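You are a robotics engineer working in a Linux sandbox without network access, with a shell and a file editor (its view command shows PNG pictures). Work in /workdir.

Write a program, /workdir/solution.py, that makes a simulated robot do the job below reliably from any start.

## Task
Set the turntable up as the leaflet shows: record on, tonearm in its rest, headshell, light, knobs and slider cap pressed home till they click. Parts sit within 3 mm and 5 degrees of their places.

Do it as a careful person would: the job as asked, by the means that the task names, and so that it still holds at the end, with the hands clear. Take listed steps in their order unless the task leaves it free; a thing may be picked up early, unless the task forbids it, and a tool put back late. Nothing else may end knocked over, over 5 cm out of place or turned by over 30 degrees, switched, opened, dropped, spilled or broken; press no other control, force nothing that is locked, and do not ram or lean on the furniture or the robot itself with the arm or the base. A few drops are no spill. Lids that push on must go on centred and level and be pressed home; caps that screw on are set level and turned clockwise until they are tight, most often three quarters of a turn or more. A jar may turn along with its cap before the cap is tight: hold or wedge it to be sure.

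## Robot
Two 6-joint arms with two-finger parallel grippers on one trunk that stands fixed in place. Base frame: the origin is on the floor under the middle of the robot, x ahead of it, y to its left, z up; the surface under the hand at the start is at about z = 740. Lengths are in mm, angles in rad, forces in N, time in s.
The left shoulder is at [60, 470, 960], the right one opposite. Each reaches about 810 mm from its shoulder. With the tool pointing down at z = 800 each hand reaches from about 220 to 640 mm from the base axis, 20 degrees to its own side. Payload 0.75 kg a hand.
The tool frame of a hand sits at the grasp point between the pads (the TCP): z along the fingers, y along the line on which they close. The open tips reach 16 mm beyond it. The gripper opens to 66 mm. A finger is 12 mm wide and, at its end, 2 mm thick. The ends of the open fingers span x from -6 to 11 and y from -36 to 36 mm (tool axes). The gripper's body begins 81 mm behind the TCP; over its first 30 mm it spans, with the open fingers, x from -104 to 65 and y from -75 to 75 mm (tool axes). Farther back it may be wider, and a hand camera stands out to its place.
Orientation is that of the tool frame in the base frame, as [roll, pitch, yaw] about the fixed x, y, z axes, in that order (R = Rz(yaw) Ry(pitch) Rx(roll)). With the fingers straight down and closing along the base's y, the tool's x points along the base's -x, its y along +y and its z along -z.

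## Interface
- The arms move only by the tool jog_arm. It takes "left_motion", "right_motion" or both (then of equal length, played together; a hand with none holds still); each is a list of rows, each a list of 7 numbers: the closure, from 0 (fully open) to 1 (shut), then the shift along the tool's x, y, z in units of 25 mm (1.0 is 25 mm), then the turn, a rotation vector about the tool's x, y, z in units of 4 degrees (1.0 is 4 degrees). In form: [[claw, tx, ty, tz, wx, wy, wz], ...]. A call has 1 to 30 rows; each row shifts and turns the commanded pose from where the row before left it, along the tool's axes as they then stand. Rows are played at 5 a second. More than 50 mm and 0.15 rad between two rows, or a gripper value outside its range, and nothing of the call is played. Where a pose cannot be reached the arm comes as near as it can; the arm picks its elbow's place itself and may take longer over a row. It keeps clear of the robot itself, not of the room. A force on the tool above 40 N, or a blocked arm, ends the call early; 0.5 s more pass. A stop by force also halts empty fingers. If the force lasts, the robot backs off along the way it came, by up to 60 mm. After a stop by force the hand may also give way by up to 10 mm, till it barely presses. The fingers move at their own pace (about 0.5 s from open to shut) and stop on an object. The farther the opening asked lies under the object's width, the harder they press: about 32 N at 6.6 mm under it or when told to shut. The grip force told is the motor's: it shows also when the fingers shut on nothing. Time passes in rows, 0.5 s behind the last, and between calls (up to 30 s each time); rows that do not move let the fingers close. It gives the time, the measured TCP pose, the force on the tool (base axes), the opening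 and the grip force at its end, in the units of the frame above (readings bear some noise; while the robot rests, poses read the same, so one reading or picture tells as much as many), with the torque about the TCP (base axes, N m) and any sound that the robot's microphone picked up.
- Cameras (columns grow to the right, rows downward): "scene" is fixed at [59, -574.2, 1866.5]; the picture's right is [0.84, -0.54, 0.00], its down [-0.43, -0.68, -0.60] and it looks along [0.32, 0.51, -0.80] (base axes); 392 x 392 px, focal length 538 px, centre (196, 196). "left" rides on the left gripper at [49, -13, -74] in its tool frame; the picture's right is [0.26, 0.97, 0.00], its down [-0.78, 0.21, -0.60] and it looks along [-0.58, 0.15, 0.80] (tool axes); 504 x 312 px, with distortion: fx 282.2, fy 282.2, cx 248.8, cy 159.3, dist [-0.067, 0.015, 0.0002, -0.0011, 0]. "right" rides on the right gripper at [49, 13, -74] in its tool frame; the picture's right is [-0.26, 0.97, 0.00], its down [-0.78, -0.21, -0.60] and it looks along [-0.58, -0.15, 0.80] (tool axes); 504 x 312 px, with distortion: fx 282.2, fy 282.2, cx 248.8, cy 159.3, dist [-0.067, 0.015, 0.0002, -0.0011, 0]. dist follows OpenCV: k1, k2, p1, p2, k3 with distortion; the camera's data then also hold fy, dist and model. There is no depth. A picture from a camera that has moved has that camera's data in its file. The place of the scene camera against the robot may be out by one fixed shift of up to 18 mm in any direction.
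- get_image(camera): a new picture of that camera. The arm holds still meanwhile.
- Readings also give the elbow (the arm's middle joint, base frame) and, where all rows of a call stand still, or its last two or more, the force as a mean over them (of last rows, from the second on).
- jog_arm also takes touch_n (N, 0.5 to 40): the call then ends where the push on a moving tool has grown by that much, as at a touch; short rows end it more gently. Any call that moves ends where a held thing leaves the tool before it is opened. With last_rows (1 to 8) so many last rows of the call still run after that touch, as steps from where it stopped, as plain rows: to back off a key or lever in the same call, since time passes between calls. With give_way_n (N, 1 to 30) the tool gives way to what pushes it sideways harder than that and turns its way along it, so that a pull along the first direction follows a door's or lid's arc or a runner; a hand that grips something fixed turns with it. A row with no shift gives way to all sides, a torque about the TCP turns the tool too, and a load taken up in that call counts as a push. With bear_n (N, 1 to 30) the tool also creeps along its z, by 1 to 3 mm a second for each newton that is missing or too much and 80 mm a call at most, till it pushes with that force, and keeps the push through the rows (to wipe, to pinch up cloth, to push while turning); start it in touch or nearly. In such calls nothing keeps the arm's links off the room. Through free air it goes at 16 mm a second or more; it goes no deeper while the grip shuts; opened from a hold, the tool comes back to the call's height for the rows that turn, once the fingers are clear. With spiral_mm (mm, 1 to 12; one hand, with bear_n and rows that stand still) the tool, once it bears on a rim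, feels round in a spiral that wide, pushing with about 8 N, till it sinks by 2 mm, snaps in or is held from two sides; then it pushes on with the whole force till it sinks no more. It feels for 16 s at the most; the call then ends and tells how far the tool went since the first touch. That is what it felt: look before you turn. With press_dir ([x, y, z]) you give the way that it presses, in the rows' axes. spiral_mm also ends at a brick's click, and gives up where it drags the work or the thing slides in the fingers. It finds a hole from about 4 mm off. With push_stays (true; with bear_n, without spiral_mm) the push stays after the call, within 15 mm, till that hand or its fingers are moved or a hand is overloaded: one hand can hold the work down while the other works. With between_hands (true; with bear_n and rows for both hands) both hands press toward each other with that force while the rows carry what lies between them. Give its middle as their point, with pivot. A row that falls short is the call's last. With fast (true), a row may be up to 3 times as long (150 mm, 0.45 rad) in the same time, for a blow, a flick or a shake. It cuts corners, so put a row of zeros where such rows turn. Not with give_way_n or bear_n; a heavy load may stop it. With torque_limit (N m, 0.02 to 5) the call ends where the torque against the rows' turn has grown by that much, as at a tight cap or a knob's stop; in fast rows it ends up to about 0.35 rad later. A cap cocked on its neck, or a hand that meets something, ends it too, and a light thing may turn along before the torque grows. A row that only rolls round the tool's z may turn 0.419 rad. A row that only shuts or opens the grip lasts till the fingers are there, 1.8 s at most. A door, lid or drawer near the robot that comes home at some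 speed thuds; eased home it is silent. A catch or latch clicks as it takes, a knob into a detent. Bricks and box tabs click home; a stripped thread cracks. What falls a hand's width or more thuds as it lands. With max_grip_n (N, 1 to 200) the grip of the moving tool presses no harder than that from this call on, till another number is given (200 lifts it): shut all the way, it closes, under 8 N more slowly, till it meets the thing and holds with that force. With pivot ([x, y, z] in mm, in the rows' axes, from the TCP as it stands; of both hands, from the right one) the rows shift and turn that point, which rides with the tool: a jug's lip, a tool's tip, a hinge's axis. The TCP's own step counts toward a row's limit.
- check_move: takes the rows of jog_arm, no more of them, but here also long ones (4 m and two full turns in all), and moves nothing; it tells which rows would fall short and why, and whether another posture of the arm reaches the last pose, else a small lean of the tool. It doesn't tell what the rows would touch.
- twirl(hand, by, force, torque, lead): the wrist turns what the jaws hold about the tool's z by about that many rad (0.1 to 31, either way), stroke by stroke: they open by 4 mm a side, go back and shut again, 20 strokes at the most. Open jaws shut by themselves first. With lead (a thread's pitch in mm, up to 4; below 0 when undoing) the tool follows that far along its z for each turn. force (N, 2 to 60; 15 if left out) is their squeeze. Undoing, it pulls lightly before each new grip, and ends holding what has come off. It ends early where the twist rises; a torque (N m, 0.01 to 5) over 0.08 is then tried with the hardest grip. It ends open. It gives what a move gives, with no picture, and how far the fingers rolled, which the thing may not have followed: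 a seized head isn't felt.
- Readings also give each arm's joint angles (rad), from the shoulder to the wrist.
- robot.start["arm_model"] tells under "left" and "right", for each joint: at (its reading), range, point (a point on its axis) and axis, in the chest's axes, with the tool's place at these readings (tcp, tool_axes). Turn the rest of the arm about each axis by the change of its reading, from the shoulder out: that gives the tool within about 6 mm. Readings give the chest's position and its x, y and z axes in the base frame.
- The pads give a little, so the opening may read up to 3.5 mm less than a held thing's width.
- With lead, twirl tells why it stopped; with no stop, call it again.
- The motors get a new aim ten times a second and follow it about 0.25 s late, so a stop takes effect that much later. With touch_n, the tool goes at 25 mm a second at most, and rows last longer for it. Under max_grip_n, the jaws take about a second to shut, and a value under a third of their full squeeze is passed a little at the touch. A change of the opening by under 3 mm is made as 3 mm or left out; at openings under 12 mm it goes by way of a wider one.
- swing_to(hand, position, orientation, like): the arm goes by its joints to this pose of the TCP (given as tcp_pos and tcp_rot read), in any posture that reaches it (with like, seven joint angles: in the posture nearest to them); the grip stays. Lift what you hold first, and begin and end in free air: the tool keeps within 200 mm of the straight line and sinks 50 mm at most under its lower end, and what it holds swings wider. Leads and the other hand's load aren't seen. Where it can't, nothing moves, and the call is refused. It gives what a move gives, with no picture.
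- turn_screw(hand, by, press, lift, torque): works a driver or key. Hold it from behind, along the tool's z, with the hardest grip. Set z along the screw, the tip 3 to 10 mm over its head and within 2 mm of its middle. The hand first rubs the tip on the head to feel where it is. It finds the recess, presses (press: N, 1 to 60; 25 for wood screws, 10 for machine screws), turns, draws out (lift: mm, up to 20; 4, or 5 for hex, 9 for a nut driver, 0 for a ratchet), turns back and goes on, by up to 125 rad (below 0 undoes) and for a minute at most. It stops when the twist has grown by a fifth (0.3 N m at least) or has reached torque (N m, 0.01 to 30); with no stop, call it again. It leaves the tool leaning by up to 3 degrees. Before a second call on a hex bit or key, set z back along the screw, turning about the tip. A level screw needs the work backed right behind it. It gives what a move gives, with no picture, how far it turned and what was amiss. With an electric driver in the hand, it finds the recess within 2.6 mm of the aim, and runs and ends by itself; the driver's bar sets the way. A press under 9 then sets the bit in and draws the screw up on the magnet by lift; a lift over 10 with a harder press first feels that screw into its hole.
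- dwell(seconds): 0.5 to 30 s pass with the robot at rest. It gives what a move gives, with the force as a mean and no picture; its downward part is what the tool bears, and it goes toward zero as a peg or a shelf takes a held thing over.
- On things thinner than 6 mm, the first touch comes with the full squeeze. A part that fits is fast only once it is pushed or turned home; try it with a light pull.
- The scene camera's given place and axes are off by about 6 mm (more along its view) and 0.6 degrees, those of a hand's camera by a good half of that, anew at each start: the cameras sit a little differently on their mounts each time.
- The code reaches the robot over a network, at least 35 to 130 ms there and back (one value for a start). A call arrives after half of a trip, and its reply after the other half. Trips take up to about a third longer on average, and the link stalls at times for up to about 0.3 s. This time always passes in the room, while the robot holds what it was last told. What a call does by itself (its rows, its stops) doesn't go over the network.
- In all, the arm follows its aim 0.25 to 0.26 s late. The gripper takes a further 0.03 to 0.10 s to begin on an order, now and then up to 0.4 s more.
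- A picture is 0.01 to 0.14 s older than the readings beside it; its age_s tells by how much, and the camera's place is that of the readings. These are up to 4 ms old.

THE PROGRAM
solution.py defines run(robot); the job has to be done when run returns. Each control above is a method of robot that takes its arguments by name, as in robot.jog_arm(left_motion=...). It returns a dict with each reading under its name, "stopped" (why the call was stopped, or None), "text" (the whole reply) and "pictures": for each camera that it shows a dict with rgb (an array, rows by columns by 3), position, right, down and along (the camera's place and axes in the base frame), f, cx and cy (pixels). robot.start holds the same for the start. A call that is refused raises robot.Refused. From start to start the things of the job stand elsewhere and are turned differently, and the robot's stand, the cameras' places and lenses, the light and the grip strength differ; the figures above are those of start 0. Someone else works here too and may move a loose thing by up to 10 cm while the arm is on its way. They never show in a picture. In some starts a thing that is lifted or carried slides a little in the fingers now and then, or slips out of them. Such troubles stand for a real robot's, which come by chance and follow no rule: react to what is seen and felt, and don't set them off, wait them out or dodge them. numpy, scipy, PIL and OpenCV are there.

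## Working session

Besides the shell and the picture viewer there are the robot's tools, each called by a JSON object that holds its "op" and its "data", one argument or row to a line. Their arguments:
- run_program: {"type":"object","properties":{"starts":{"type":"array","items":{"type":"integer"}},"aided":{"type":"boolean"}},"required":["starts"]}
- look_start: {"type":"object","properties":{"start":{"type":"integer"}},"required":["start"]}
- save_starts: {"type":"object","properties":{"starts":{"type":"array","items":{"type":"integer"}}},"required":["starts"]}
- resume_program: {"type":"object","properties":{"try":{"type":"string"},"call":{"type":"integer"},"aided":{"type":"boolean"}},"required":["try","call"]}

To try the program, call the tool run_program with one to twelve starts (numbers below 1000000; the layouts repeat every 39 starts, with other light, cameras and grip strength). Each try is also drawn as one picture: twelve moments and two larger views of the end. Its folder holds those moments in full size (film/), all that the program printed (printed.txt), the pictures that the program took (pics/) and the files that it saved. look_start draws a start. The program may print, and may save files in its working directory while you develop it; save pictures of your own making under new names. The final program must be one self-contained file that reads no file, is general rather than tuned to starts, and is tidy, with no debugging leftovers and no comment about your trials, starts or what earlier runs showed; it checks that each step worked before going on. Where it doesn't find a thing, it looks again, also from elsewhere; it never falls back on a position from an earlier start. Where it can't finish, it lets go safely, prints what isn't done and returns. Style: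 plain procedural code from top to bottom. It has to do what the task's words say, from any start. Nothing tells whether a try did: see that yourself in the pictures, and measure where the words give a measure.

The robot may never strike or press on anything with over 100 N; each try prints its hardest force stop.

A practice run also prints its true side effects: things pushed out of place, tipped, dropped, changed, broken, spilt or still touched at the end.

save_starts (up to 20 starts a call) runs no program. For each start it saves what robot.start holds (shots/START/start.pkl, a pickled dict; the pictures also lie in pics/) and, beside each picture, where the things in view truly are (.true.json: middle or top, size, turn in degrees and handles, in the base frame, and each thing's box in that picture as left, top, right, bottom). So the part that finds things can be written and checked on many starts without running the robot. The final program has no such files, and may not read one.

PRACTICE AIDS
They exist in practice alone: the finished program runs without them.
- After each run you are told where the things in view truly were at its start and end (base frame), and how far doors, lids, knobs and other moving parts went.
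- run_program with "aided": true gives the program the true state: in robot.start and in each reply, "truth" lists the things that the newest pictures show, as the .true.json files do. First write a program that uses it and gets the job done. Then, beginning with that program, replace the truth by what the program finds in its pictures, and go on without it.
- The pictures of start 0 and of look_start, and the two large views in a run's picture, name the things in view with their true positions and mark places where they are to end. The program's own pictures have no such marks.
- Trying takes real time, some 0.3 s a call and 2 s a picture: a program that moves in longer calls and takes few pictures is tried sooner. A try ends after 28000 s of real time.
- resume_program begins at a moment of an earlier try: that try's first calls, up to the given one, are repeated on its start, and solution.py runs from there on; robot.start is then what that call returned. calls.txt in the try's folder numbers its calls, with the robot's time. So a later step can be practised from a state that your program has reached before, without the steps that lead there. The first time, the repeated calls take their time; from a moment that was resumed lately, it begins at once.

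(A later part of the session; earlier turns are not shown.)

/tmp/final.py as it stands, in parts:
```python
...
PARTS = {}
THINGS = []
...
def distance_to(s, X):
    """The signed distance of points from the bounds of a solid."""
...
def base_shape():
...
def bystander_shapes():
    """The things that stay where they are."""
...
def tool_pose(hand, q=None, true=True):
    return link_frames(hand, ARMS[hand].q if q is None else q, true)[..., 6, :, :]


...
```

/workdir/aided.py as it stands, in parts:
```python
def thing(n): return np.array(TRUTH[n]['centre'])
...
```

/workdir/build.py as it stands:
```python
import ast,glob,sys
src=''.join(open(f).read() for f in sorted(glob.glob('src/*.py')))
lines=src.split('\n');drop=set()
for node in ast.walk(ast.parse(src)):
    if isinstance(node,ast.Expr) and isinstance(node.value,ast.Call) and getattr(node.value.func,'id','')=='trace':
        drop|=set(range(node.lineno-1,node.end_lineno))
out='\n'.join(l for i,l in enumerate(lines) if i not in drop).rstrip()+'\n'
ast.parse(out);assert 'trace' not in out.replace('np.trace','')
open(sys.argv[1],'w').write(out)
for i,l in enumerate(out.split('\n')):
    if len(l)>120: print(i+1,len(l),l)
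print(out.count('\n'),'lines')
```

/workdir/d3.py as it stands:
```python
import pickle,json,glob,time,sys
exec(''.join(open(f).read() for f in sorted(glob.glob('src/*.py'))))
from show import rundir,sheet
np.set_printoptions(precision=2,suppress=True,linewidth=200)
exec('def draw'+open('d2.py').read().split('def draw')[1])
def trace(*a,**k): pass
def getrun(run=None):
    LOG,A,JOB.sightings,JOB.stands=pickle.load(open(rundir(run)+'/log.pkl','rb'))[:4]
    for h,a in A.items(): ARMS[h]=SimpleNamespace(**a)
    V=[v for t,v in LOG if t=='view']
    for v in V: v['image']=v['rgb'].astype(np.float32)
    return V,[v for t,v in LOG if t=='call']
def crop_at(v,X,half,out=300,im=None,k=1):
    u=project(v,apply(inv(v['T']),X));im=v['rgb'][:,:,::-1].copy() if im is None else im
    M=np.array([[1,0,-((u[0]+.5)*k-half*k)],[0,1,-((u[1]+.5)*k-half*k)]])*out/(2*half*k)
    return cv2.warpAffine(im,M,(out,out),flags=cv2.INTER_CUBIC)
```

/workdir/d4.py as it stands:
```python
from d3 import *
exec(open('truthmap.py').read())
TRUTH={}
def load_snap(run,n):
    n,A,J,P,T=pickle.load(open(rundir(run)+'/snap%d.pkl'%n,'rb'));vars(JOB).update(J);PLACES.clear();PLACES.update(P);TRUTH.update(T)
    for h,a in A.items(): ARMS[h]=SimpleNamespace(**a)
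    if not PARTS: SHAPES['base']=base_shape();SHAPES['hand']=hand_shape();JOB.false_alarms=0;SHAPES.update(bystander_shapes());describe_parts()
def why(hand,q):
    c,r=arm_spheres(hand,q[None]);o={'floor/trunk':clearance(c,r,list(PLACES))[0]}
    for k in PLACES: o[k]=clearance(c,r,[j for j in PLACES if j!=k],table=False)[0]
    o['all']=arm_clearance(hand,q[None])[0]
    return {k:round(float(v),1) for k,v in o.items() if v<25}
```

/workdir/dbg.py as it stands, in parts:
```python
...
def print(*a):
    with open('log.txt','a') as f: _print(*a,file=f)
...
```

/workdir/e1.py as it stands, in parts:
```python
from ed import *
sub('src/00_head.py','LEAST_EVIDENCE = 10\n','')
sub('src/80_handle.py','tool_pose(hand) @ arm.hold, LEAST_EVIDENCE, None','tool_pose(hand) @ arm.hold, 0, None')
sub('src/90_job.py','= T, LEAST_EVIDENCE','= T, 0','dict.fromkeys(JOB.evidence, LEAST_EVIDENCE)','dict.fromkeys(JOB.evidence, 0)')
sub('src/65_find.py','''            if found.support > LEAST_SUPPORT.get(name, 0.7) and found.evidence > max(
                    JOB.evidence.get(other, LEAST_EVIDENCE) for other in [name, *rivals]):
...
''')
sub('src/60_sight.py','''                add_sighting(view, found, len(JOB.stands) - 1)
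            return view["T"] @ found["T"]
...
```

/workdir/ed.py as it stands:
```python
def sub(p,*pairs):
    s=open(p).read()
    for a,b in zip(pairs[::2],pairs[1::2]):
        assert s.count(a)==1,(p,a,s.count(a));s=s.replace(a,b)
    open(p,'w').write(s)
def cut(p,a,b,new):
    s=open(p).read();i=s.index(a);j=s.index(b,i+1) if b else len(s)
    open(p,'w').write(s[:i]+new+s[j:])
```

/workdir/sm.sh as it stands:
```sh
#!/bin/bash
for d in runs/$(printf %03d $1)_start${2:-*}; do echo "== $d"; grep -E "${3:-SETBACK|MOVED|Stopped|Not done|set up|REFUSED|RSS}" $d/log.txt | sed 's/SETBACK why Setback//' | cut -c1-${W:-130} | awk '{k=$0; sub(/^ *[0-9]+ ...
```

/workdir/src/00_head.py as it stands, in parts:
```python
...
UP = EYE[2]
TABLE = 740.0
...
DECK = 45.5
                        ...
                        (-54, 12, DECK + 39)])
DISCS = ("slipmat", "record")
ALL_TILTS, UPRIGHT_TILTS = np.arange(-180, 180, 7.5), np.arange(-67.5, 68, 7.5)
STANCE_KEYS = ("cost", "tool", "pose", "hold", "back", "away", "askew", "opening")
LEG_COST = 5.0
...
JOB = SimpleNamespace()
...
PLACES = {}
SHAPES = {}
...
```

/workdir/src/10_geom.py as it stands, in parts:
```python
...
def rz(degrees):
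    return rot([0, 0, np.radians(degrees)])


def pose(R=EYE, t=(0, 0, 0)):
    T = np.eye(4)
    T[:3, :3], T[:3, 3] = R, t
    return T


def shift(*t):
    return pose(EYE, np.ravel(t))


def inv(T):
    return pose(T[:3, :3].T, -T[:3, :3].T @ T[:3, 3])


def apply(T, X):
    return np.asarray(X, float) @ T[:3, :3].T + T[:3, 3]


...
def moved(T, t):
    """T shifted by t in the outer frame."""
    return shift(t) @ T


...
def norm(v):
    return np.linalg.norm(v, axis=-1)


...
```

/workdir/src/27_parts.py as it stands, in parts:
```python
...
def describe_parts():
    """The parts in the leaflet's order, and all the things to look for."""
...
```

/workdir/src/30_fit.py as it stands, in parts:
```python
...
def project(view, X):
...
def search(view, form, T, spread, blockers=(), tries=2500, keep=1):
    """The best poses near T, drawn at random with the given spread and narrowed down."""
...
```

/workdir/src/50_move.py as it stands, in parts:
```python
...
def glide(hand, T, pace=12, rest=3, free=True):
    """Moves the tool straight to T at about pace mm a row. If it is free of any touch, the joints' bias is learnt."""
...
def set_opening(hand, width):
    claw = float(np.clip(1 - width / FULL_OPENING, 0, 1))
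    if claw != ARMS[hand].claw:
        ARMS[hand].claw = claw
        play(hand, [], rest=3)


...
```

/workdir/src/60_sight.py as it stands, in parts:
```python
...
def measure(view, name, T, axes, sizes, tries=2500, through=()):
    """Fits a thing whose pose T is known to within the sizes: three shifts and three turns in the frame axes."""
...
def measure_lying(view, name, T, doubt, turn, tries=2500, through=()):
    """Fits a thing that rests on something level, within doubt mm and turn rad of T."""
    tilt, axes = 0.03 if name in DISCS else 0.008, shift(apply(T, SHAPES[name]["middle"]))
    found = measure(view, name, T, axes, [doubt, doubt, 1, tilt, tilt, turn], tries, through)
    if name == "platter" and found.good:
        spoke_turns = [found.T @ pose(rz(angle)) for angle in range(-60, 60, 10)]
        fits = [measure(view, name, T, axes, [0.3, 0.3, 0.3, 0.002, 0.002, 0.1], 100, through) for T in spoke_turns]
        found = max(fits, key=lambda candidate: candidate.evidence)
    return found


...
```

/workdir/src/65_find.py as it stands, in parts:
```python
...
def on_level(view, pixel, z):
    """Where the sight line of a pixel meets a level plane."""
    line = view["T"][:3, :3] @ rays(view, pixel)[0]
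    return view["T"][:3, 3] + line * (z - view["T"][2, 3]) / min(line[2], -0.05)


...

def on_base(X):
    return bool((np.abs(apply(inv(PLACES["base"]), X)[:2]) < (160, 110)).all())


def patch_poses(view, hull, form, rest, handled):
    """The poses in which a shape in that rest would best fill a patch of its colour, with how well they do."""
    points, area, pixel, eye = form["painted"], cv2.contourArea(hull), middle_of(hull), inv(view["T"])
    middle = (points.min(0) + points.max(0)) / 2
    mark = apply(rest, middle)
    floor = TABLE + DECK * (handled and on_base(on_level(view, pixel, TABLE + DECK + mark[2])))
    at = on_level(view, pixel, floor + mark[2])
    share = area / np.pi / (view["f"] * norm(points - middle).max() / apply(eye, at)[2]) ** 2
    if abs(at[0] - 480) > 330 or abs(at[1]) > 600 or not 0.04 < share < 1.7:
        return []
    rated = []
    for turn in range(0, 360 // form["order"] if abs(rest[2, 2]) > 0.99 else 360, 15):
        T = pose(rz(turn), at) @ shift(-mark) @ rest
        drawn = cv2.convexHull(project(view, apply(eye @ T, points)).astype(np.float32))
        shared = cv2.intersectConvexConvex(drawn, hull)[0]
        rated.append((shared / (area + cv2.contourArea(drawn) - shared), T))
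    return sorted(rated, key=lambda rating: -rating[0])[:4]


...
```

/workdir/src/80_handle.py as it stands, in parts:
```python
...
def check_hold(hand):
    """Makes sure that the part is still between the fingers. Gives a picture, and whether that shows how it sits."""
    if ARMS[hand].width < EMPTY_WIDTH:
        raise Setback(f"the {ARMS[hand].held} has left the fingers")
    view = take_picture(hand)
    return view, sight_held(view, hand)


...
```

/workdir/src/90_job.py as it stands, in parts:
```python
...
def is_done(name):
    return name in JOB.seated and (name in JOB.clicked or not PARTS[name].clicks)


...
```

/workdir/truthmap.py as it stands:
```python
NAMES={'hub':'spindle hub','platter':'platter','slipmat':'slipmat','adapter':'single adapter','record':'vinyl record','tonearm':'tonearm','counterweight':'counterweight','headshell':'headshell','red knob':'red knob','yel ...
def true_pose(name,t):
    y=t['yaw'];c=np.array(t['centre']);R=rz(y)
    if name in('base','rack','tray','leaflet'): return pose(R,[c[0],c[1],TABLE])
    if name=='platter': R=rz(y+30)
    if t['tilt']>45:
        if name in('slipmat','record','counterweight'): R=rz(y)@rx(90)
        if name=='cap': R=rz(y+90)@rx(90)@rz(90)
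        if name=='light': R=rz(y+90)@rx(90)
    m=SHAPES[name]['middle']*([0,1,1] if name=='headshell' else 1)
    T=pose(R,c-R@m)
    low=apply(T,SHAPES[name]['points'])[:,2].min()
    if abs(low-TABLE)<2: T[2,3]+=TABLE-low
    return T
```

```bash
cd /workdir; python - <<'E'
from ed import sub
sub('src/65_find.py','''def on_base(X):
    return bool((np.abs(apply(inv(PLACES["base"]), X)[:2]) < (160, 110)).all())
''','''def floor_under(view, pixel, height):
    """The level of the highest top on which a thing may lie that is seen at the pixel, that high above its foot."""
    floors = [TABLE]
    for name in PLACES.keys() & PERCHES:
        slab = SHAPES[name]["solids"][0]
        top = apply(PLACES[name], slab["points"])[:, 2].max()
        foot = on_level(view, pixel, top + height) - (height + 0.5) * UP
        if distance_to(slab, apply(inv(PLACES[name]), foot)[None])[0] < 0:
            floors.append(top)
    return max(floors)
''','''    floor = TABLE + DECK * (handled and on_base(on_level(view, pixel, TABLE + DECK + mark[2])))
    at = on_level(view, pixel, floor + mark[2])
''','''    at = on_level(view, pixel, mark[2] + (floor_under(view, pixel, mark[2]) if handled else TABLE))
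''')
sub('src/00_head.py','''DISCS = ("slipmat", "record")
''','''DISCS = ("slipmat", "record")
PERCHES = {"base", "tray", "rack", *DISCS}
''')
sub('src/60_sight.py','''    """Fits a thing that rests on something level, within doubt mm and turn rad of T."""
    tilt, axes = 0.03 if name in DISCS else 0.008, shift(apply(T, SHAPES[name]["middle"]))
    found = measure(view, name, T, axes, [doubt, doubt, 1, tilt, tilt, turn], tries, through)
''','''    """Fits a thing within doubt mm and turn rad of T. It lies level, unless it has come down on another thing."""
    perched = name in JOB.handled and apply(T, SHAPES[name]["points"])[:, 2].min() > TABLE + 5
    rise, tilt = (1, 0.03) if name in DISCS else (2, 0.12) if perched else (1, 0.008)
    axes = shift(apply(T, SHAPES[name]["middle"]))
    found = measure(view, name, T, axes, [doubt, doubt, rise, tilt, tilt, turn], tries, through)
''')
E
python build.py new.py; python - <<'E'
import new as S,numpy as np
S.SHAPES.update(S.bystander_shapes(), base=S.base_shape()); S.describe_parts()
for n in S.PERCHES:
    s=S.SHAPES[n]['solids'][0]; print(n,s['points'].min(0).round(1),s['points'].max(0).round(1),s['bounds'][1].round(1),round(s['bounds'][2],1))
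E
grep -n "^def run" -A14 dbg.py | cut -c1-220; cat resume.txt mk.sh; sed -n '/^def lying_poses/,/^$/p' new.py; grep -n "JOB.handled" new.py | cut -c1-130
```

```text
2395 lines
slipmat [-83.7 -83.7   0. ] [83.7 83.7  2. ] [83.7 83.7  1. ] 83.7
rack [-70. -55.   0.] [70. 55.  8.] [70. 55.  4.] 0.0
base [-160. -110.    0.] [160.  110.   45.5] [160.  110.   22.7] 0.0
tray [-30. -55.   0.] [30. 55. 16.] [30. 55.  8.] 0.0
record [-44. -44.   0.] [44. 44.  2.] [44. 44.  1.] 44.0
88:def run(robot):
89-    robot=Spy(robot)
90-    try:
91-        R=open('/workdir/resume.txt').read().split()
92-        if R:
93-            restore(robot,'/workdir/runs/%s/snap%s.pkl'%(R[0],R[1]))
94-            try:
95-                STOP.extend(list(PARTS)[int(R[2]):][:1]);JOB.part=None;JOB.setbacks=Counter()
96-                if not isinstance(JOB.towed,dict): JOB.towed={}
97-                assemble()
98-            except (Setback,SystemExit) as e: print('STOPPED',e)
99-            stand_clear()
100-        else: _run(robot)
101-        if TRUTH:
102-            robot.get_image(camera='scene');print('END')
#!/bin/bash
cat src/*.py dbg.py "$@" > solution.py && python -c "import solution;solution.run"
def lying_poses(name):
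    """The like poses of a loose part, with its foot on the table if it is about there."""
    height = apply(PLACES[name], SHAPES[name]["points"])[:, 2].min() - TABLE
    return moved(PLACES[name], -height * UP * (abs(height) < 4)) @ PARTS[name].turns

960:    JOB.robot, JOB.sightings, JOB.stands, JOB.seated, JOB.part, JOB.handled = robot, [], [], {}, None, set()
1250:    perched = name in JOB.handled and apply(T, SHAPES[name]["points"])[:, 2].min() > TABLE + 5
1399:    form, handled = SHAPES[name], name in JOB.handled
1497:    JOB.handled.add(name)
1704:    falls = SHAPES[name]["falls"] if name in JOB.handled else []
1829:    JOB.handled.add(name)
2292:    toppled = name in JOB.handled and (name == "adapter" or "knob" in name)
```

```bash
cd /workdir; cat > preset.py <<'E'

_dp=describe_parts
def describe_parts():
    _dp()
    for n in list(PARTS)[:6]: JOB.seated[n]=PARTS[n].seat
    JOB.handled.add('counterweight'); THINGS[:]=[n for n in THINGS if n not in JOB.seated]
    STOP.append('red knob')
E
./mk.sh preset.py
```

```text
(no output)
```

{"op": "resume_program", "data": {
  "try": "054_start307",
  "call": 315,
  "aided": true
}}

```text
start 307: the program crashed; ended at 537 s after 0 calls; force stops 0; side effects: none; picture: runs/055_start307/film.png
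truly, at the start (base frame, mm): turntable base middle [409.0, 17.0, 780.0], turned -96.0 degrees; spindle hub middle [217.0, 132.0, 761.0], turned -94.0 degrees; platter middle [287.0, 290.0, 747.0], turned -83.0 degrees; slipmat middle [503.0, 296.0, 832.0], turned -94.0 degrees; single adapter middle [203.0, -48.0, 748.0], turned -88.0 degrees; vinyl record middle [561.0, 292.0, 835.0], turned -94.0 degrees; tonearm middle [429.0, -189.0, 753.0], turned -94.0 degrees; counterweight middle [371.0, -258.0, 770.0], turned -91.0 degrees; headshell middle [271.0, -198.0, 749.0], turned -97.0 degrees; target light middle [378.0, -329.0, 747.0], turned 121.0 degrees; red knob middle [209.0, -119.0, 749.0], turned 122.0 degrees; yellow knob middle [252.0, -257.0, 749.0], turned 51.0 degrees; blue knob middle [238.0, 51.0, 749.0], turned 85.0 degrees; slider cap middle [565.0, -265.0, 747.0], turned -84.0 degrees; parts block middle [396.0, -257.0, 750.0], turned -91.0 degrees; record rack middle [533.0, 294.0, 760.0], turned -94.0 degrees
truly, at the end (base frame, mm): turntable base middle [409.0, 17.0, 780.0], turned -96.0 degrees; platter middle [427.0, 79.0, 799.0], turned 135.0 degrees; slipmat middle [427.0, 80.0, 808.0], turned -150.0 degrees; single adapter middle [427.0, 79.0, 817.0], turned 36.0 degrees; vinyl record middle [427.0, 80.0, 810.0], turned 22.0 degrees; tonearm middle [428.0, -43.0, 810.0], turned -96.0 degrees; counterweight middle [450.0, -163.0, 754.0], turned -88.0 degrees; headshell middle [271.0, -198.0, 749.0], turned -97.0 degrees; target light middle [378.0, -329.0, 747.0], turned 121.0 degrees; yellow knob middle [252.0, -257.0, 749.0], turned 51.0 degrees; blue knob middle [238.0, 51.0, 749.0], turned 85.0 degrees; slider cap middle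 [565.0, -265.0, 747.0], turned -84.0 degrees; parts block middle [395.0, -259.0, 750.0], turned -90.0 degrees; leaflet middle [712.0, -54.0, 873.0], turned -97.0 degrees
Traceback (most recent call last):
  File "solution.py", line 2522, in run
    else: _run(robot)
          ~~~~^^^^^^^
  File "solution.py", line 2411, in run
    wake_up(robot)
    ~~~~~~~^^^^^^^
  File "solution.py", line 968, in wake_up
    picture = robot.start["pictures"][hand]
              ~~~~~~~~~~~~~~~~~~~~~~~^^^^^^
KeyError: 'left'
```

```bash
cd /workdir; cat > preset.py <<'E'

def next_part():
    return next((n for n in ('tonearm','counterweight') if not is_done(n)),None)
_pu=pick_up;DROPPED=[]
def pick_up(name,leg):
    _pu(name,leg)
    if name=='counterweight' and not DROPPED:
        DROPPED.append(1);rng=np.random.default_rng(int(abs(PLACES['base'][:2,3]).sum()*10))
        h=leg.hand;d=PLACES['tray'][:3,:3]@np.r_[rng.uniform(-12,12),rng.uniform(0,30),rng.uniform(3,25)]
        glide(h,moved(tool_pose(h),d),pace=8);set_opening(h,40);set_opening(h,0)
        JOB.robot.get_image(camera=h);print('DROP',TRUTH.get('counterweight'))
        check_hold(h)
E
./mk.sh preset.py; grep -n "def true_off" -A8 dbg.py | cut -c1-200 | head -12
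```

```text
83:def true_off(name):
84-    if NAMES[name] not in TRUTH: return
85-    B=true_pose('base',TRUTH['turntable base']);t=TRUTH[NAMES[name]];m=SHAPES[name]['middle']*([0,1,1] if name=='headshell' else 1)
86-    print('     TRUE',name,apply(inv(B),t['centre'])-apply(PARTS[name].seat,m),'tilt',t['tilt'],'yaw %.0f'%wrap(t['yaw']-TRUTH['turntable base']['yaw']))
87-_run=run
88-def run(robot):
89-    robot=Spy(robot)
90-    try:
91-        R=open('/workdir/resume.txt').read().split()
```

{"op": "run_program", "data": {
  "starts": [307,305,306,309,310,320,321,326],
  "aided": true
}}

```text
start 307: the program ran to its end; ended at 282 s after 180 calls; force stops 0; side effects: none; picture: runs/056_start307/film.png
truly, at the start (base frame, mm): turntable base middle [409.0, 17.0, 780.0], turned -96.0 degrees; spindle hub middle [217.0, 132.0, 761.0], turned -94.0 degrees; platter middle [287.0, 290.0, 747.0], turned -83.0 degrees; slipmat middle [503.0, 296.0, 832.0], turned -94.0 degrees; single adapter middle [203.0, -48.0, 748.0], turned -88.0 degrees; vinyl record middle [561.0, 292.0, 835.0], turned -94.0 degrees; tonearm middle [429.0, -189.0, 753.0], turned -94.0 degrees; counterweight middle [371.0, -258.0, 770.0], turned -91.0 degrees; headshell middle [271.0, -198.0, 749.0], turned -97.0 degrees; target light middle [378.0, -329.0, 747.0], turned 121.0 degrees; red knob middle [209.0, -119.0, 749.0], turned 122.0 degrees; yellow knob middle [252.0, -257.0, 749.0], turned 51.0 degrees; blue knob middle [238.0, 51.0, 749.0], turned 85.0 degrees; slider cap middle [565.0, -265.0, 747.0], turned -84.0 degrees; parts block middle [396.0, -257.0, 750.0], turned -91.0 degrees; record rack middle [533.0, 294.0, 760.0], turned -94.0 degrees
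truly, at the end (base frame, mm): turntable base middle [409.0, 17.0, 780.0], turned -96.0 degrees; spindle hub middle [217.0, 132.0, 761.0], turned -94.0 degrees; platter middle [287.0, 290.0, 747.0], turned -83.0 degrees; slipmat middle [503.0, 296.0, 832.0], turned -94.0 degrees; vinyl record middle [561.0, 292.0, 835.0], turned -94.0 degrees; tonearm middle [428.0, -44.0, 811.0], turned -95.0 degrees; counterweight middle [481.0, -48.0, 816.0], turned -96.0 degrees; headshell middle [271.0, -198.0, 749.0], turned -97.0 degrees; target light middle [378.0, -329.0, 747.0], turned 121.0 degrees; yellow knob middle [252.0, -257.0, 749.0], turned 51.0 degrees; slider cap middle [565.0, -265.0, 747.0], turned -84.0 degrees

start 305: the program ran to its end; ended at 545 s after 314 calls; force stops 0; side effects: none; picture: runs/056_start305/film.png
truly, at the start (base frame, mm): turntable base middle [451.0, 11.0, 780.0], turned -89.0 degrees; spindle hub middle [280.0, 145.0, 761.0], turned 117.0 degrees; platter middle [364.0, 354.0, 747.0], turned 171.0 degrees; slipmat middle [512.0, 309.0, 832.0], turned -107.0 degrees; single adapter middle [294.0, 42.0, 748.0], turned 124.0 degrees; vinyl record middle [568.0, 291.0, 835.0], turned -107.0 degrees; tonearm middle [481.0, -197.0, 753.0], turned -96.0 degrees; counterweight middle [470.0, -270.0, 770.0], turned -92.0 degrees; headshell middle [281.0, -161.0, 749.0], turned -93.0 degrees; target light middle [351.0, -261.0, 747.0], turned -167.0 degrees; red knob middle [237.0, 49.0, 749.0], turned 172.0 degrees; yellow knob middle [280.0, -292.0, 749.0], turned 28.0 degrees; blue knob middle [268.0, -103.0, 749.0], turned 41.0 degrees; slider cap middle [326.0, -200.0, 747.0], turned 76.0 degrees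; record rack middle [541.0, 300.0, 760.0], turned -107.0 degrees; parts block middle [495.0, -270.0, 750.0], turned -92.0 degrees
truly, at the end (base frame, mm): turntable base middle [451.0, 11.0, 780.0], turned -89.0 degrees; single adapter middle [294.0, 42.0, 748.0], turned 124.0 degrees; tonearm middle [476.0, -46.0, 812.0], turned -90.0 degrees; counterweight middle [529.0, -46.0, 815.0], turned -91.0 degrees; headshell middle [281.0, -161.0, 749.0], turned -93.0 degrees; target light middle [351.0, -261.0, 747.0], turned -167.0 degrees; red knob middle [237.0, 49.0, 749.0], turned 172.0 degrees; yellow knob middle [280.0, -292.0, 749.0], turned 28.0 degrees; blue knob middle [268.0, -103.0, 749.0], turned 41.0 degrees; slider cap middle [326.0, -200.0, 747.0], turned 76.0 degrees

start 306: the program ran to its end; ended at 1327 s after 674 calls; force stops 0; side effects: none; picture: runs/056_start306/film.png
truly, at the start (base frame, mm): turntable base middle [583.0, -45.0, 780.0], turned -92.0 degrees; spindle hub middle [463.0, 172.0, 761.0], turned 110.0 degrees; platter middle [460.0, 337.0, 747.0], turned 89.0 degrees; slipmat middle [590.0, 280.0, 832.0], turned -99.0 degrees; single adapter middle [406.0, -23.0, 748.0], turned 51.0 degrees; vinyl record middle [647.0, 271.0, 835.0], turned -99.0 degrees; tonearm middle [601.0, -250.0, 753.0], turned -91.0 degrees; counterweight middle [598.0, -330.0, 770.0], turned -80.0 degrees; headshell middle [456.0, -293.0, 749.0], turned -105.0 degrees; target light middle [506.0, -360.0, 747.0], turned -91.0 degrees; red knob middle [365.0, -343.0, 749.0], turned -169.0 degrees; yellow knob middle [437.0, -84.0, 749.0], turned 160.0 degrees; blue knob middle [362.0, 142.0, 749.0], turned -4.0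 degrees; slider cap middle [616.0, -406.0, 747.0], turned 107.0 degrees; record rack middle [619.0, 275.0, 760.0], turned -99.0 degrees
truly, at the end (base frame, mm): turntable base middle [568.0, -70.0, 780.0], turned -84.0 degrees; spindle hub middle [463.0, 172.0, 761.0], turned 110.0 degrees; platter middle [460.0, 337.0, 747.0], turned 89.0 degrees; slipmat middle [590.0, 280.0, 832.0], turned -99.0 degrees; single adapter middle [406.0, -23.0, 748.0], turned 51.0 degrees; vinyl record middle [647.0, 271.0, 835.0], turned -99.0 degrees; tonearm middle [599.0, -124.0, 810.0], turned -84.0 degrees; counterweight middle [638.0, -324.0, 764.0], turned -111.0 degrees; headshell middle [456.0, -293.0, 749.0], turned -105.0 degrees; target light middle [506.0, -360.0, 747.0], turned -91.0 degrees; red knob middle [365.0, -343.0, 749.0], turned -169.0 degrees; yellow knob middle [437.0, -84.0, 749.0], turned 160.0 degrees; blue knob middle [362.0, 142.0, 749.0], turned -4.0 degrees; slider cap middle [616.0, -406.0, 747.0], turned 107.0 degrees

start 309: the program ran to its end; ended at 1234 s after 583 calls; force stops 0; side effects: sd weight on the floor; picture: runs/056_start309/film.png
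truly, at the start (base frame, mm): turntable base middle [535.0, -20.0, 780.0], turned -89.0 degrees; spindle hub middle [365.0, 142.0, 761.0], turned -146.0 degrees; platter middle [419.0, 277.0, 747.0], turned -86.0 degrees; slipmat middle [593.0, 265.0, 832.0], turned -99.0 degrees; single adapter middle [356.0, 17.0, 748.0], turned -154.0 degrees; vinyl record middle [650.0, 255.0, 835.0], turned -99.0 degrees; tonearm middle [570.0, -254.0, 753.0], turned -83.0 degrees; counterweight middle [499.0, -331.0, 770.0], turned -86.0 degrees; headshell middle [428.0, -245.0, 749.0], turned -76.0 degrees; target light middle [733.0, -277.0, 747.0], turned -40.0 degrees; red knob middle [419.0, -318.0, 749.0], turned 83.0 degrees; yellow knob middle [357.0, -52.0, 749.0], turned -155.0 degrees; blue knob middle [304.0, 42.0, 749.0], turned 4.0 degrees; slider cap middle [700.0, -377.0, 747.0], turned 128.0 degrees; parts block middle [524.0, -329.0, 750.0], turned -86.0 degrees; record rack middle [622.0, 260.0, 760.0], turned -99.0 degrees
truly, at the end (base frame, mm): turntable base middle [534.0, -21.0, 780.0], turned -90.0 degrees; spindle hub middle [365.0, 142.0, 761.0], turned -146.0 degrees; platter middle [419.0, 277.0, 747.0], turned -86.0 degrees; slipmat middle [593.0, 265.0, 832.0], turned -99.0 degrees; single adapter middle [356.0, 17.0, 748.0], turned -154.0 degrees; vinyl record middle [650.0, 255.0, 835.0], turned -99.0 degrees; tonearm middle [560.0, -79.0, 810.0], turned -89.0 degrees; headshell middle [428.0, -245.0, 749.0], turned -76.0 degrees; target light middle [733.0, -277.0, 747.0], turned -40.0 degrees; red knob middle [419.0, -318.0, 749.0], turned 83.0 degrees; yellow knob middle [357.0, -52.0, 749.0], turned -155.0 degrees; blue knob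 middle [304.0, 42.0, 749.0], turned 4.0 degrees; slider cap middle [700.0, -377.0, 747.0], turned 128.0 degrees

start 310: the program ran to its end; ended at 1347 s after 669 calls; force stops 0; side effects: none; picture: runs/056_start310/film.png
truly, at the start (base frame, mm): turntable base middle [470.0, 117.0, 780.0], turned -84.0 degrees; spindle hub middle [289.0, 253.0, 761.0], turned -102.0 degrees; platter middle [311.0, 435.0, 747.0], turned -92.0 degrees; slipmat middle [487.0, 431.0, 832.0], turned -104.0 degrees; single adapter middle [284.0, 152.0, 748.0], turned 147.0 degrees; vinyl record middle [543.0, 417.0, 835.0], turned -104.0 degrees; tonearm middle [495.0, -90.0, 753.0], turned -90.0 degrees; counterweight middle [522.0, -187.0, 770.0], turned -94.0 degrees; headshell middle [332.0, -89.0, 749.0], turned -96.0 degrees; target light middle [609.0, -81.0, 747.0], turned 178.0 degrees; red knob middle [290.0, 23.0, 749.0], turned -12.0 degrees; yellow knob middle [307.0, 312.0, 749.0], turned 86.0 degrees; blue knob middle [265.0, -74.0, 749.0], turned 109.0 degrees; slider cap middle [409.0, -251.0, 747.0], turned 169.0 degrees; parts block middle [547.0, -188.0, 750.0], turned -94.0 degrees; record rack middle [516.0, 424.0, 760.0], turned -104.0 degrees
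truly, at the end (base frame, mm): turntable base middle [469.0, 116.0, 780.0], turned -84.0 degrees; spindle hub middle [289.0, 253.0, 761.0], turned -102.0 degrees; platter middle [311.0, 435.0, 747.0], turned -92.0 degrees; slipmat middle [483.0, 450.0, 832.0], turned -102.0 degrees; single adapter middle [284.0, 152.0, 748.0], turned 147.0 degrees; vinyl record middle [545.0, 436.0, 835.0], turned -101.0 degrees; tonearm middle [500.0, 61.0, 810.0], turned -85.0 degrees; headshell middle [332.0, -89.0, 749.0], turned -96.0 degrees; target light middle [609.0, -81.0, 747.0], turned 178.0 degrees; red knob middle [290.0, 23.0, 749.0], turned -12.0 degrees; yellow knob middle [307.0, 312.0, 749.0], turned 86.0 degrees; blue knob middle [265.0, -74.0, 749.0], turned 109.0 degrees; slider cap middle [409.0, -257.0, 747.0], turned 170.0 degrees

start 320: the program ran to its end; ended at 849 s after 459 calls; force stops 0; side effects: none; picture: runs/056_start320/film.png
truly, at the start (base frame, mm): turntable base middle [497.0, 24.0, 780.0], turned -97.0 degrees; spindle hub middle [305.0, 169.0, 761.0], turned -101.0 degrees; platter middle [338.0, 327.0, 747.0], turned 23.0 degrees; slipmat middle [518.0, 320.0, 832.0], turned -80.0 degrees; single adapter middle [327.0, 87.0, 748.0], turned -140.0 degrees; vinyl record middle [575.0, 330.0, 835.0], turned -80.0 degrees; tonearm middle [538.0, -206.0, 753.0], turned -84.0 degrees; counterweight middle [475.0, -308.0, 770.0], turned -78.0 degrees; headshell middle [313.0, -218.0, 749.0], turned -57.0 degrees; target light middle [672.0, -269.0, 747.0], turned -161.0 degrees; red knob middle [329.0, -112.0, 749.0], turned -86.0 degrees; yellow knob middle [323.0, -30.0, 749.0], turned 113.0 degrees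; blue knob middle [311.0, -324.0, 749.0], turned -48.0 degrees; slider cap middle [422.0, -221.0, 747.0], turned -129.0 degrees; parts block middle [499.0, -302.0, 750.0], turned -78.0 degrees; record rack middle [547.0, 325.0, 760.0], turned -80.0 degrees
truly, at the end (base frame, mm): turntable base middle [497.0, 24.0, 780.0], turned -97.0 degrees; spindle hub middle [305.0, 169.0, 761.0], turned -101.0 degrees; platter middle [338.0, 327.0, 747.0], turned 23.0 degrees; slipmat middle [518.0, 320.0, 832.0], turned -80.0 degrees; single adapter middle [327.0, 87.0, 748.0], turned -140.0 degrees; vinyl record middle [575.0, 330.0, 835.0], turned -80.0 degrees; tonearm middle [515.0, -37.0, 810.0], turned -97.0 degrees; counterweight middle [402.0, -588.0, 753.0], turned -121.0 degrees; headshell middle [313.0, -218.0, 749.0], turned -57.0 degrees; target light middle [672.0, -269.0, 747.0], turned -161.0 degrees; red knob middle [329.0, -112.0, 749.0], turned -86.0 degrees; yellow knob middle [323.0, -30.0, 749.0], turned 113.0 degrees; blue knob middle [311.0, -324.0, 749.0], turned -48.0 degrees; slider cap middle [418.0, -218.0, 747.0], turned -132.0 degrees

start 321: the program ran to its end; ended at 2465 s after 1167 calls; force stops 0; side effects: none; picture: runs/056_start321/film.png
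truly, at the start (base frame, mm): turntable base middle [439.0, 19.0, 780.0], turned -85.0 degrees; spindle hub middle [240.0, 156.0, 761.0], turned -10.0 degrees; platter middle [289.0, 309.0, 747.0], turned -58.0 degrees; slipmat middle [465.0, 333.0, 832.0], turned -106.0 degrees; single adapter middle [266.0, 88.0, 748.0], turned -76.0 degrees; vinyl record middle [521.0, 317.0, 835.0], turned -106.0 degrees; tonearm middle [491.0, -197.0, 753.0], turned -79.0 degrees; counterweight middle [452.0, -292.0, 770.0], turned -80.0 degrees; headshell middle [248.0, -74.0, 749.0], turned -78.0 degrees; target light middle [243.0, 28.0, 747.0], turned 165.0 degrees; red knob middle [366.0, -390.0, 749.0], turned -136.0 degrees; yellow knob middle [315.0, -187.0, 749.0], turned 47.0 degrees; blue knob middle [253.0, -251.0, 749.0], turned 92.0 degrees; slider cap middle [253.0, -21.0, 747.0], turned 111.0 degrees; record rack middle [493.0, 325.0, 760.0], turned -106.0 degrees; parts block middle [477.0, -287.0, 750.0], turned -80.0 degrees
truly, at the end (base frame, mm): turntable base middle [439.0, 19.0, 780.0], turned -85.0 degrees; spindle hub middle [240.0, 156.0, 761.0], turned -10.0 degrees; platter middle [289.0, 309.0, 747.0], turned -58.0 degrees; slipmat middle [465.0, 333.0, 832.0], turned -106.0 degrees; single adapter middle [266.0, 88.0, 748.0], turned -76.0 degrees; vinyl record middle [521.0, 317.0, 835.0], turned -106.0 degrees; tonearm middle [468.0, -37.0, 810.0], turned -86.0 degrees; counterweight middle [496.0, -276.0, 764.0], turned -80.0 degrees; headshell middle [248.0, -74.0, 749.0], turned -78.0 degrees; target light middle [243.0, 28.0, 747.0], turned 165.0 degrees; red knob middle [366.0, -390.0, 749.0], turned -136.0 degrees; yellow knob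 middle [315.0, -187.0, 749.0], turned 47.0 degrees; blue knob middle [253.0, -251.0, 749.0], turned 92.0 degrees; slider cap middle [253.0, -21.0, 747.0], turned 111.0 degrees

start 326: the program ran to its end; ended at 1143 s after 599 calls; force stops 0; side effects: none; picture: runs/056_start326/film.png
truly, at the start (base frame, mm): turntable base middle [469.0, -47.0, 780.0], turned 91.0 degrees; spindle hub middle [302.0, -130.0, 761.0], turned 53.0 degrees; platter middle [294.0, 348.0, 747.0], turned 120.0 degrees; slipmat middle [555.0, 236.0, 832.0], turned -83.0 degrees; single adapter middle [229.0, -230.0, 748.0], turned 14.0 degrees; vinyl record middle [612.0, 244.0, 835.0], turned -83.0 degrees; tonearm middle [445.0, -248.0, 753.0], turned -82.0 degrees; counterweight middle [440.0, -323.0, 770.0], turned -89.0 degrees; headshell middle [211.0, -153.0, 749.0], turned -120.0 degrees; target light middle [420.0, -433.0, 747.0], turned 123.0 degrees; red knob middle [292.0, -20.0, 749.0], turned 67.0 degrees; yellow knob middle [379.0, -351.0, 749.0], turned 88.0 degrees; blue knob middle [306.0, 94.0, 749.0], turned -81.0 degrees; slider cap middle [369.0, -401.0, 747.0], turned -105.0 degrees; record rack middle [584.0, 240.0, 760.0], turned -83.0 degrees; parts block middle [465.0, -322.0, 750.0], turned -89.0 degrees
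truly, at the end (base frame, mm): turntable base middle [469.0, -47.0, 780.0], turned 91.0 degrees; spindle hub middle [302.0, -130.0, 761.0], turned 53.0 degrees; platter middle [294.0, 348.0, 747.0], turned 120.0 degrees; slipmat middle [555.0, 236.0, 832.0], turned -83.0 degrees; single adapter middle [229.0, -230.0, 748.0], turned 14.0 degrees; vinyl record middle [612.0, 244.0, 835.0], turned -83.0 degrees; tonearm middle [443.0, 10.0, 812.0], turned 91.0 degrees; counterweight middle [390.0, 10.0, 815.0], turned 88.0 degrees; headshell middle [211.0, -153.0, 749.0], turned -120.0 degrees; target light middle [420.0, -433.0, 747.0], turned 123.0 degrees; red knob middle [292.0, -20.0, 749.0], turned 67.0 degrees; yellow knob middle [379.0, -351.0, 749.0], turned 88.0 degrees; blue knob middle [306.0, 94.0, 749.0], turned -81.0 degrees; slider cap middle [369.0, -401.0, 747.0], turned -105.0 degrees
```

```bash
cd /workdir; cp final_054.py solution.py; W=170 ./sm.sh 56 '*' "SETBACK|DROP|Stopped|CRASH|PLAN counter|towed" | sed "s/'name': 'counterweight', //; s/'size.*'yaw'/yaw/; s/, 'foot.*//" | awk '/^==/{n=0} n++<14' | cut -c1-125
```

```text
== runs/056_start305
 120  199 PLAN counterweight 1.3 R15/25(cam above)
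DROP {'centre': [494.0, -265.0, 770.0], yaw: -91.0, 'tilt': 90
 135  218 ('the counterweight has left the fingers')
 146  236 PLAN counterweight 1.6 R12/25(cam above)
 150  242 SETBACK why Missing('counterweight')
 217  384 PLAN counterweight 1.9 R16/25(cam above)
 228  403 ("the fingers didn't shut on the counterweight as they should")
 230  408 PLAN counterweight 2.4 R33/31(cam above)
 233  412 SETBACK why Missing('counterweight')
 243  430 PLAN counterweight 1.2 R1/25(cam above)
   (x2)
== runs/056_start306
  79  126 ('there is no way to bring the tonearm to its place')
 155  264 PLAN counterweight 4.5 R30/48(cam above)
DROP {'centre': [638.0, -324.0, 764.0], yaw: -111.0, 'tilt': 0
 175  291 ('the counterweight has left the fingers')
 293  540 PLAN counterweight 7.2 R30/41(cam above)
 298  551 ('the counterweight has been moved')
 302  556 PLAN counterweight 8.5 R30/41(cam above)
 306  561 SETBACK why Missing('counterweight')
 331  605 PLAN counterweight 11.4 R31/41(cam above)
 335  616 SETBACK why Missing('counterweight')
 452  858 PLAN counterweight 13.3 R29/41(cam above)
 457  871 SETBACK why Missing('counterweight')
 574 1113 PLAN counterweight 15.2 R29/41(cam above)
== runs/056_start307
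 115  191 PLAN counterweight 0.8 R8/21(cam above)
DROP {'centre': [373.0, -258.0, 770.0], yaw: -90.0, 'tilt': 90
 128  208 ('the counterweight has left the fingers')
 133  214 PLAN counterweight 0.9 R6/21(cam above)
== runs/056_start309
 110  194 PLAN counterweight 2.9 R23/37(cam above)
DROP {'centre': [222.0, -586.0, 621.0], yaw: 167.0, 'tilt': 84
 126  217 ('the counterweight has left the fingers')
 131  223 PLAN counterweight 3.2 R40/42(cam above)
 136  231 SETBACK why Missing('counterweight')
 240  465 PLAN counterweight 3.0 R21/37(cam above)
 249  485 ("the fingers didn't shut on the counterweight as they should")
 251  490 PLAN counterweight 4.6 R17/37(cam above)
 259  502 ("the fingers didn't shut on the counterweight as they should")
 261  507 PLAN counterweight 4.7 R34/41(cam above)
 270  520 ("the fingers didn't shut on the counterweight as they should")
 276  530 PLAN counterweight 5.0 R44/42(cam above)
 281  539 SETBACK why Missing('counterweight')
== runs/056_start310
 122  223 PLAN counterweight 5.3 R37/53(cam above)
DROP {'centre': [552.0, -210.0, 764.0], yaw: -131.0, 'tilt': 0
 137  244 ('the counterweight has left the fingers')
 321  620 ("the counterweight isn't to be seen")
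 349  669 PLAN counterweight 33.5 L*22/33(cam above)
 349  669 PLAN counterweight inf 
   (x3)
 349  669 PLAN counterweight 33.0 L*22/25(cam above)
   (x5)
 359  715 ("the fingers didn't shut on the counterweight as they should")
 361  720 PLAN counterweight inf 
   (x9)
 361  720 ('there is no way to bring the counterweight to its place')
== runs/056_start320
 114  189 PLAN counterweight 2.3 R22/37(cam above)
DROP {'centre': [402.0, -588.0, 753.0], yaw: -121.0, 'tilt': 98
 130  210 ('the counterweight has left the fingers')
 315  611 ("the counterweight isn't to be seen")
 351  674 PLAN counterweight 2.2 R23/37(cam above)
 361  690 ("the fingers didn't shut on the counterweight as they should")
 363  695 PLAN counterweight 2.4 R15/33(cam above)
 371  707 ("the fingers didn't shut on the counterweight as they should")
 373  712 PLAN counterweight 3.6 R36/42(cam above)
 377  717 SETBACK why Missing('counterweight')
 387  734 PLAN counterweight 2.9 R8/41(cam above)
 391  742 SETBACK why Missing('counterweight')
 425  799 PLAN counterweight 4.3 R22/37(cam above)
== runs/056_start321
 110  194 PLAN counterweight 1.4 R22/30(cam above)
DROP {'centre': [496.0, -276.0, 764.0], yaw: -80.0, 'tilt': 0
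 126  216 ('the counterweight has left the fingers')
 264  510 PLAN counterweight 3.8 L42/47(cam above)
 270  530 SETBACK why Missing('counterweight')
 407  850 PLAN counterweight 1.1 R11/30(cam above)
 416  868 ("the fingers didn't shut on the counterweight as they should")
 418  873 PLAN counterweight 2.4 R34/30(cam above)
 422  878 SETBACK why Missing('counterweight')
 533 1107 PLAN counterweight 2.4 R9/31(cam above)
 538 1118 SETBACK why Missing('counterweight')
 723 1505 ("the counterweight isn't to be seen")
 836 1745 PLAN counterweight 5.7 L40/47(cam above)
== runs/056_start326
 140  223 PLAN counterweight 0.6 R7/12(cam below)
DROP {'centre': [614.0, -326.0, 754.0], yaw: -180.0, 'tilt': 90
 154  242 ('the counterweight has left the fingers')
 263  459 PLAN counterweight 0.7 R9/20(cam above)
 268  468 SETBACK why Missing('counterweight')
 278  485 PLAN counterweight inf 
   (x9)
 278  485 ('there is no way to bring the counterweight to its place')
 393  739 PLAN counterweight 0.7 R7/20(cam above)
 398  751 ('the counterweight has been moved')
 398  751 PLAN counterweight 1.2 R28/21(cam below)
 401  753 SETBACK why Missing('counterweight')
 544 1056 PLAN counterweight 12.7 R13/21(cam below)
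```

```bash
cd /workdir; ls runs/056_start321 | tr '\n' ' '; sed -n 52,66p dbg.py | cut -c1-240; cat sv.py | cut -c1-200
```

```text
calls.txt film film.png log.pkl log.txt pics printed.txt snap110.pkl snap81.pkl solution.py             extra=[l for l in extra if 'since the first touch' not in l and 'stops so far' not in l]
            if extra or r['stopped']: print('     call',s.n,name,*[e[:150] for e in extra or [r['stopped']]],r.get('heard',''))
            LOG.append(('call',dict(n=s.n,name=name,args=k,r={a:b for a,b in r.items() if a not in('pictures','text')})))
            return r
        return f
_mv=make_view
def make_view(hand,picture):
    v=_mv(hand,picture);v['n']=JOB.robot.n;v['i']=sum(t=='view' for t,_ in LOG);v['truth']=dict(TRUTH);v['places']=dict(PLACES);v['cam']=camera_pose(hand)
    for t,o in LOG:
        if t=='view' and 'live' in o and o['i']<v['i']-1: o.pop('live').pop('slopes',None)
    LOG.append(('view',dict({a:b for a,b in v.items() if a!='image'},fits=v.setdefault('fits',[]),live=v)));return v
def save():
    for t,v in LOG:
        if t=='view':
            v.pop('live',None)
# sv.py run view:name ... -> crops with fits drawn
from d4 import *
run=sys.argv[1];V,C=getrun(run)
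if not PARTS: SHAPES['base']=base_shape();SHAPES.update(bystander_shapes());describe_parts()
ims=[];lab=[]
for a in sys.argv[2:]:
    i,_,name=a.partition(':');v=V[int(i)]
    if not name:
        im=None
        for tag,f in v.get('fits',[]): im=draw(v,f,2,im=im)
        ims.append(cv2.resize(v['rgb'][:,:,::-1],None,fx=2,fy=2,interpolation=cv2.INTER_CUBIC) if im is None else im);lab.append(a);continue
    tag,f=[x for x in v['fits'] if x[0].startswith(name)][-1]
    X=apply(f['T'],SHAPES[tag]['middle']);half=max(25,1.4*SHAPES[tag]['radius']*v['f']/X[2])
    ims.append(crop_at(v,apply(v['T'],X),half,330,draw(v,f,4),4));lab.append(a)
big=ims[0].shape[1]>400
sheet(ims,'v/a.png',(2 if len(ims)>1 else 1) if big else min(4,len(ims)),0.65 if big and len(ims)>1 else 1,lab)
```

```bash
cd /workdir; sed -n 1,14p d4.py | cut -c1-180; cat > cwb.py <<'E'
import pickle,glob,sys,re,numpy as np,cv2,importlib
def load(d,S):
    L=pickle.load(open(d+'/log.pkl','rb'));V=[v for t,v in L if t=='view']
    txt=open(d+'/log.txt').read();n0=int(re.search(r"DROP.*\n *(\d+)",txt)[1]);c=np.array(eval(re.search(r"DROP (.*)",txt)[1])['centre'])
    out=[]
    for v in V:
        if v['n']<=n0 or 'base' not in v['places']: continue
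        t=v['truth']['counterweight']
        if np.linalg.norm(np.array(t['centre'])-c)>3: continue
        b=v['truth']['turntable base'];B=S.pose(S.rz(b['yaw']),[*b['centre'][:2],740]);E=v['places']['base']
        v['cw']=c+(E[:3,3]-B[:3,3]);v['image']=v['rgb'].astype(np.float32);out.append(v)
    return out
if __name__=='__main__':
    import new as S
    rows=[]
    for s in (306,310,321,305,326,320):
        V=load('runs/056_start%d'%s,S);row=[]
        for key in ('cw','cradle'):
            k=0
            for v in V[2::5]:
                if 'tray' not in v['places']: continue
                X=v['cw'] if key=='cw' else S.apply(v['places']['tray'],(0,-25.5,25));Xc=S.apply(S.inv(v['T']),X)
                if Xc[2]<50: continue
                p=S.project(v,Xc[None])[0];h=int(32*v['f']/Xc[2])
                if not(h<p[0]<504-h and h<p[1]<312-h) or k>=(7 if key=='cw' else 3): continue
                x,y=p.astype(int);row.append(cv2.resize(v['rgb'][y-h:y+h,x-h:x+h,::-1],(130,130),interpolation=cv2.INTER_CUBIC));k+=1
            row+=[np.zeros((130,130,3),np.uint8)]*((7 if key=='cw' else 3)-k)
        rows.append(np.hstack(row))
    cv2.imwrite('v/a.png',np.vstack(rows))
E
python cwb.py
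```

```text
from d3 import *
exec(open('truthmap.py').read())
TRUTH={}
def load_snap(run,n):
    n,A,J,P,T=pickle.load(open(rundir(run)+'/snap%d.pkl'%n,'rb'));vars(JOB).update(J);PLACES.clear();PLACES.update(P);TRUTH.update(T)
    for h,a in A.items(): ARMS[h]=SimpleNamespace(**a)
    if not PARTS: SHAPES['base']=base_shape();SHAPES['hand']=hand_shape();JOB.false_alarms=0;SHAPES.update(bystander_shapes());describe_parts()
def why(hand,q):
    c,r=arm_spheres(hand,q[None]);o={'floor/trunk':clearance(c,r,list(PLACES))[0]}
    for k in PLACES: o[k]=clearance(c,r,[j for j in PLACES if j!=k],table=False)[0]
    o['all']=arm_clearance(hand,q[None])[0]
    return {k:round(float(v),1) for k,v in o.items() if v<25}Traceback (most recent call last):
  File "/workdir/cwb.py", line 17, in <module>
    V=load('runs/056_start%d'%s,S);row=[]
  File "/workdir/cwb.py", line 3, in load
    L=pickle.load(open(d+'/log.pkl','rb'));V=[v for t,v in L if t=='view']
                                                    ^^^
ValueError: too many values to unpack (expected 2)
```

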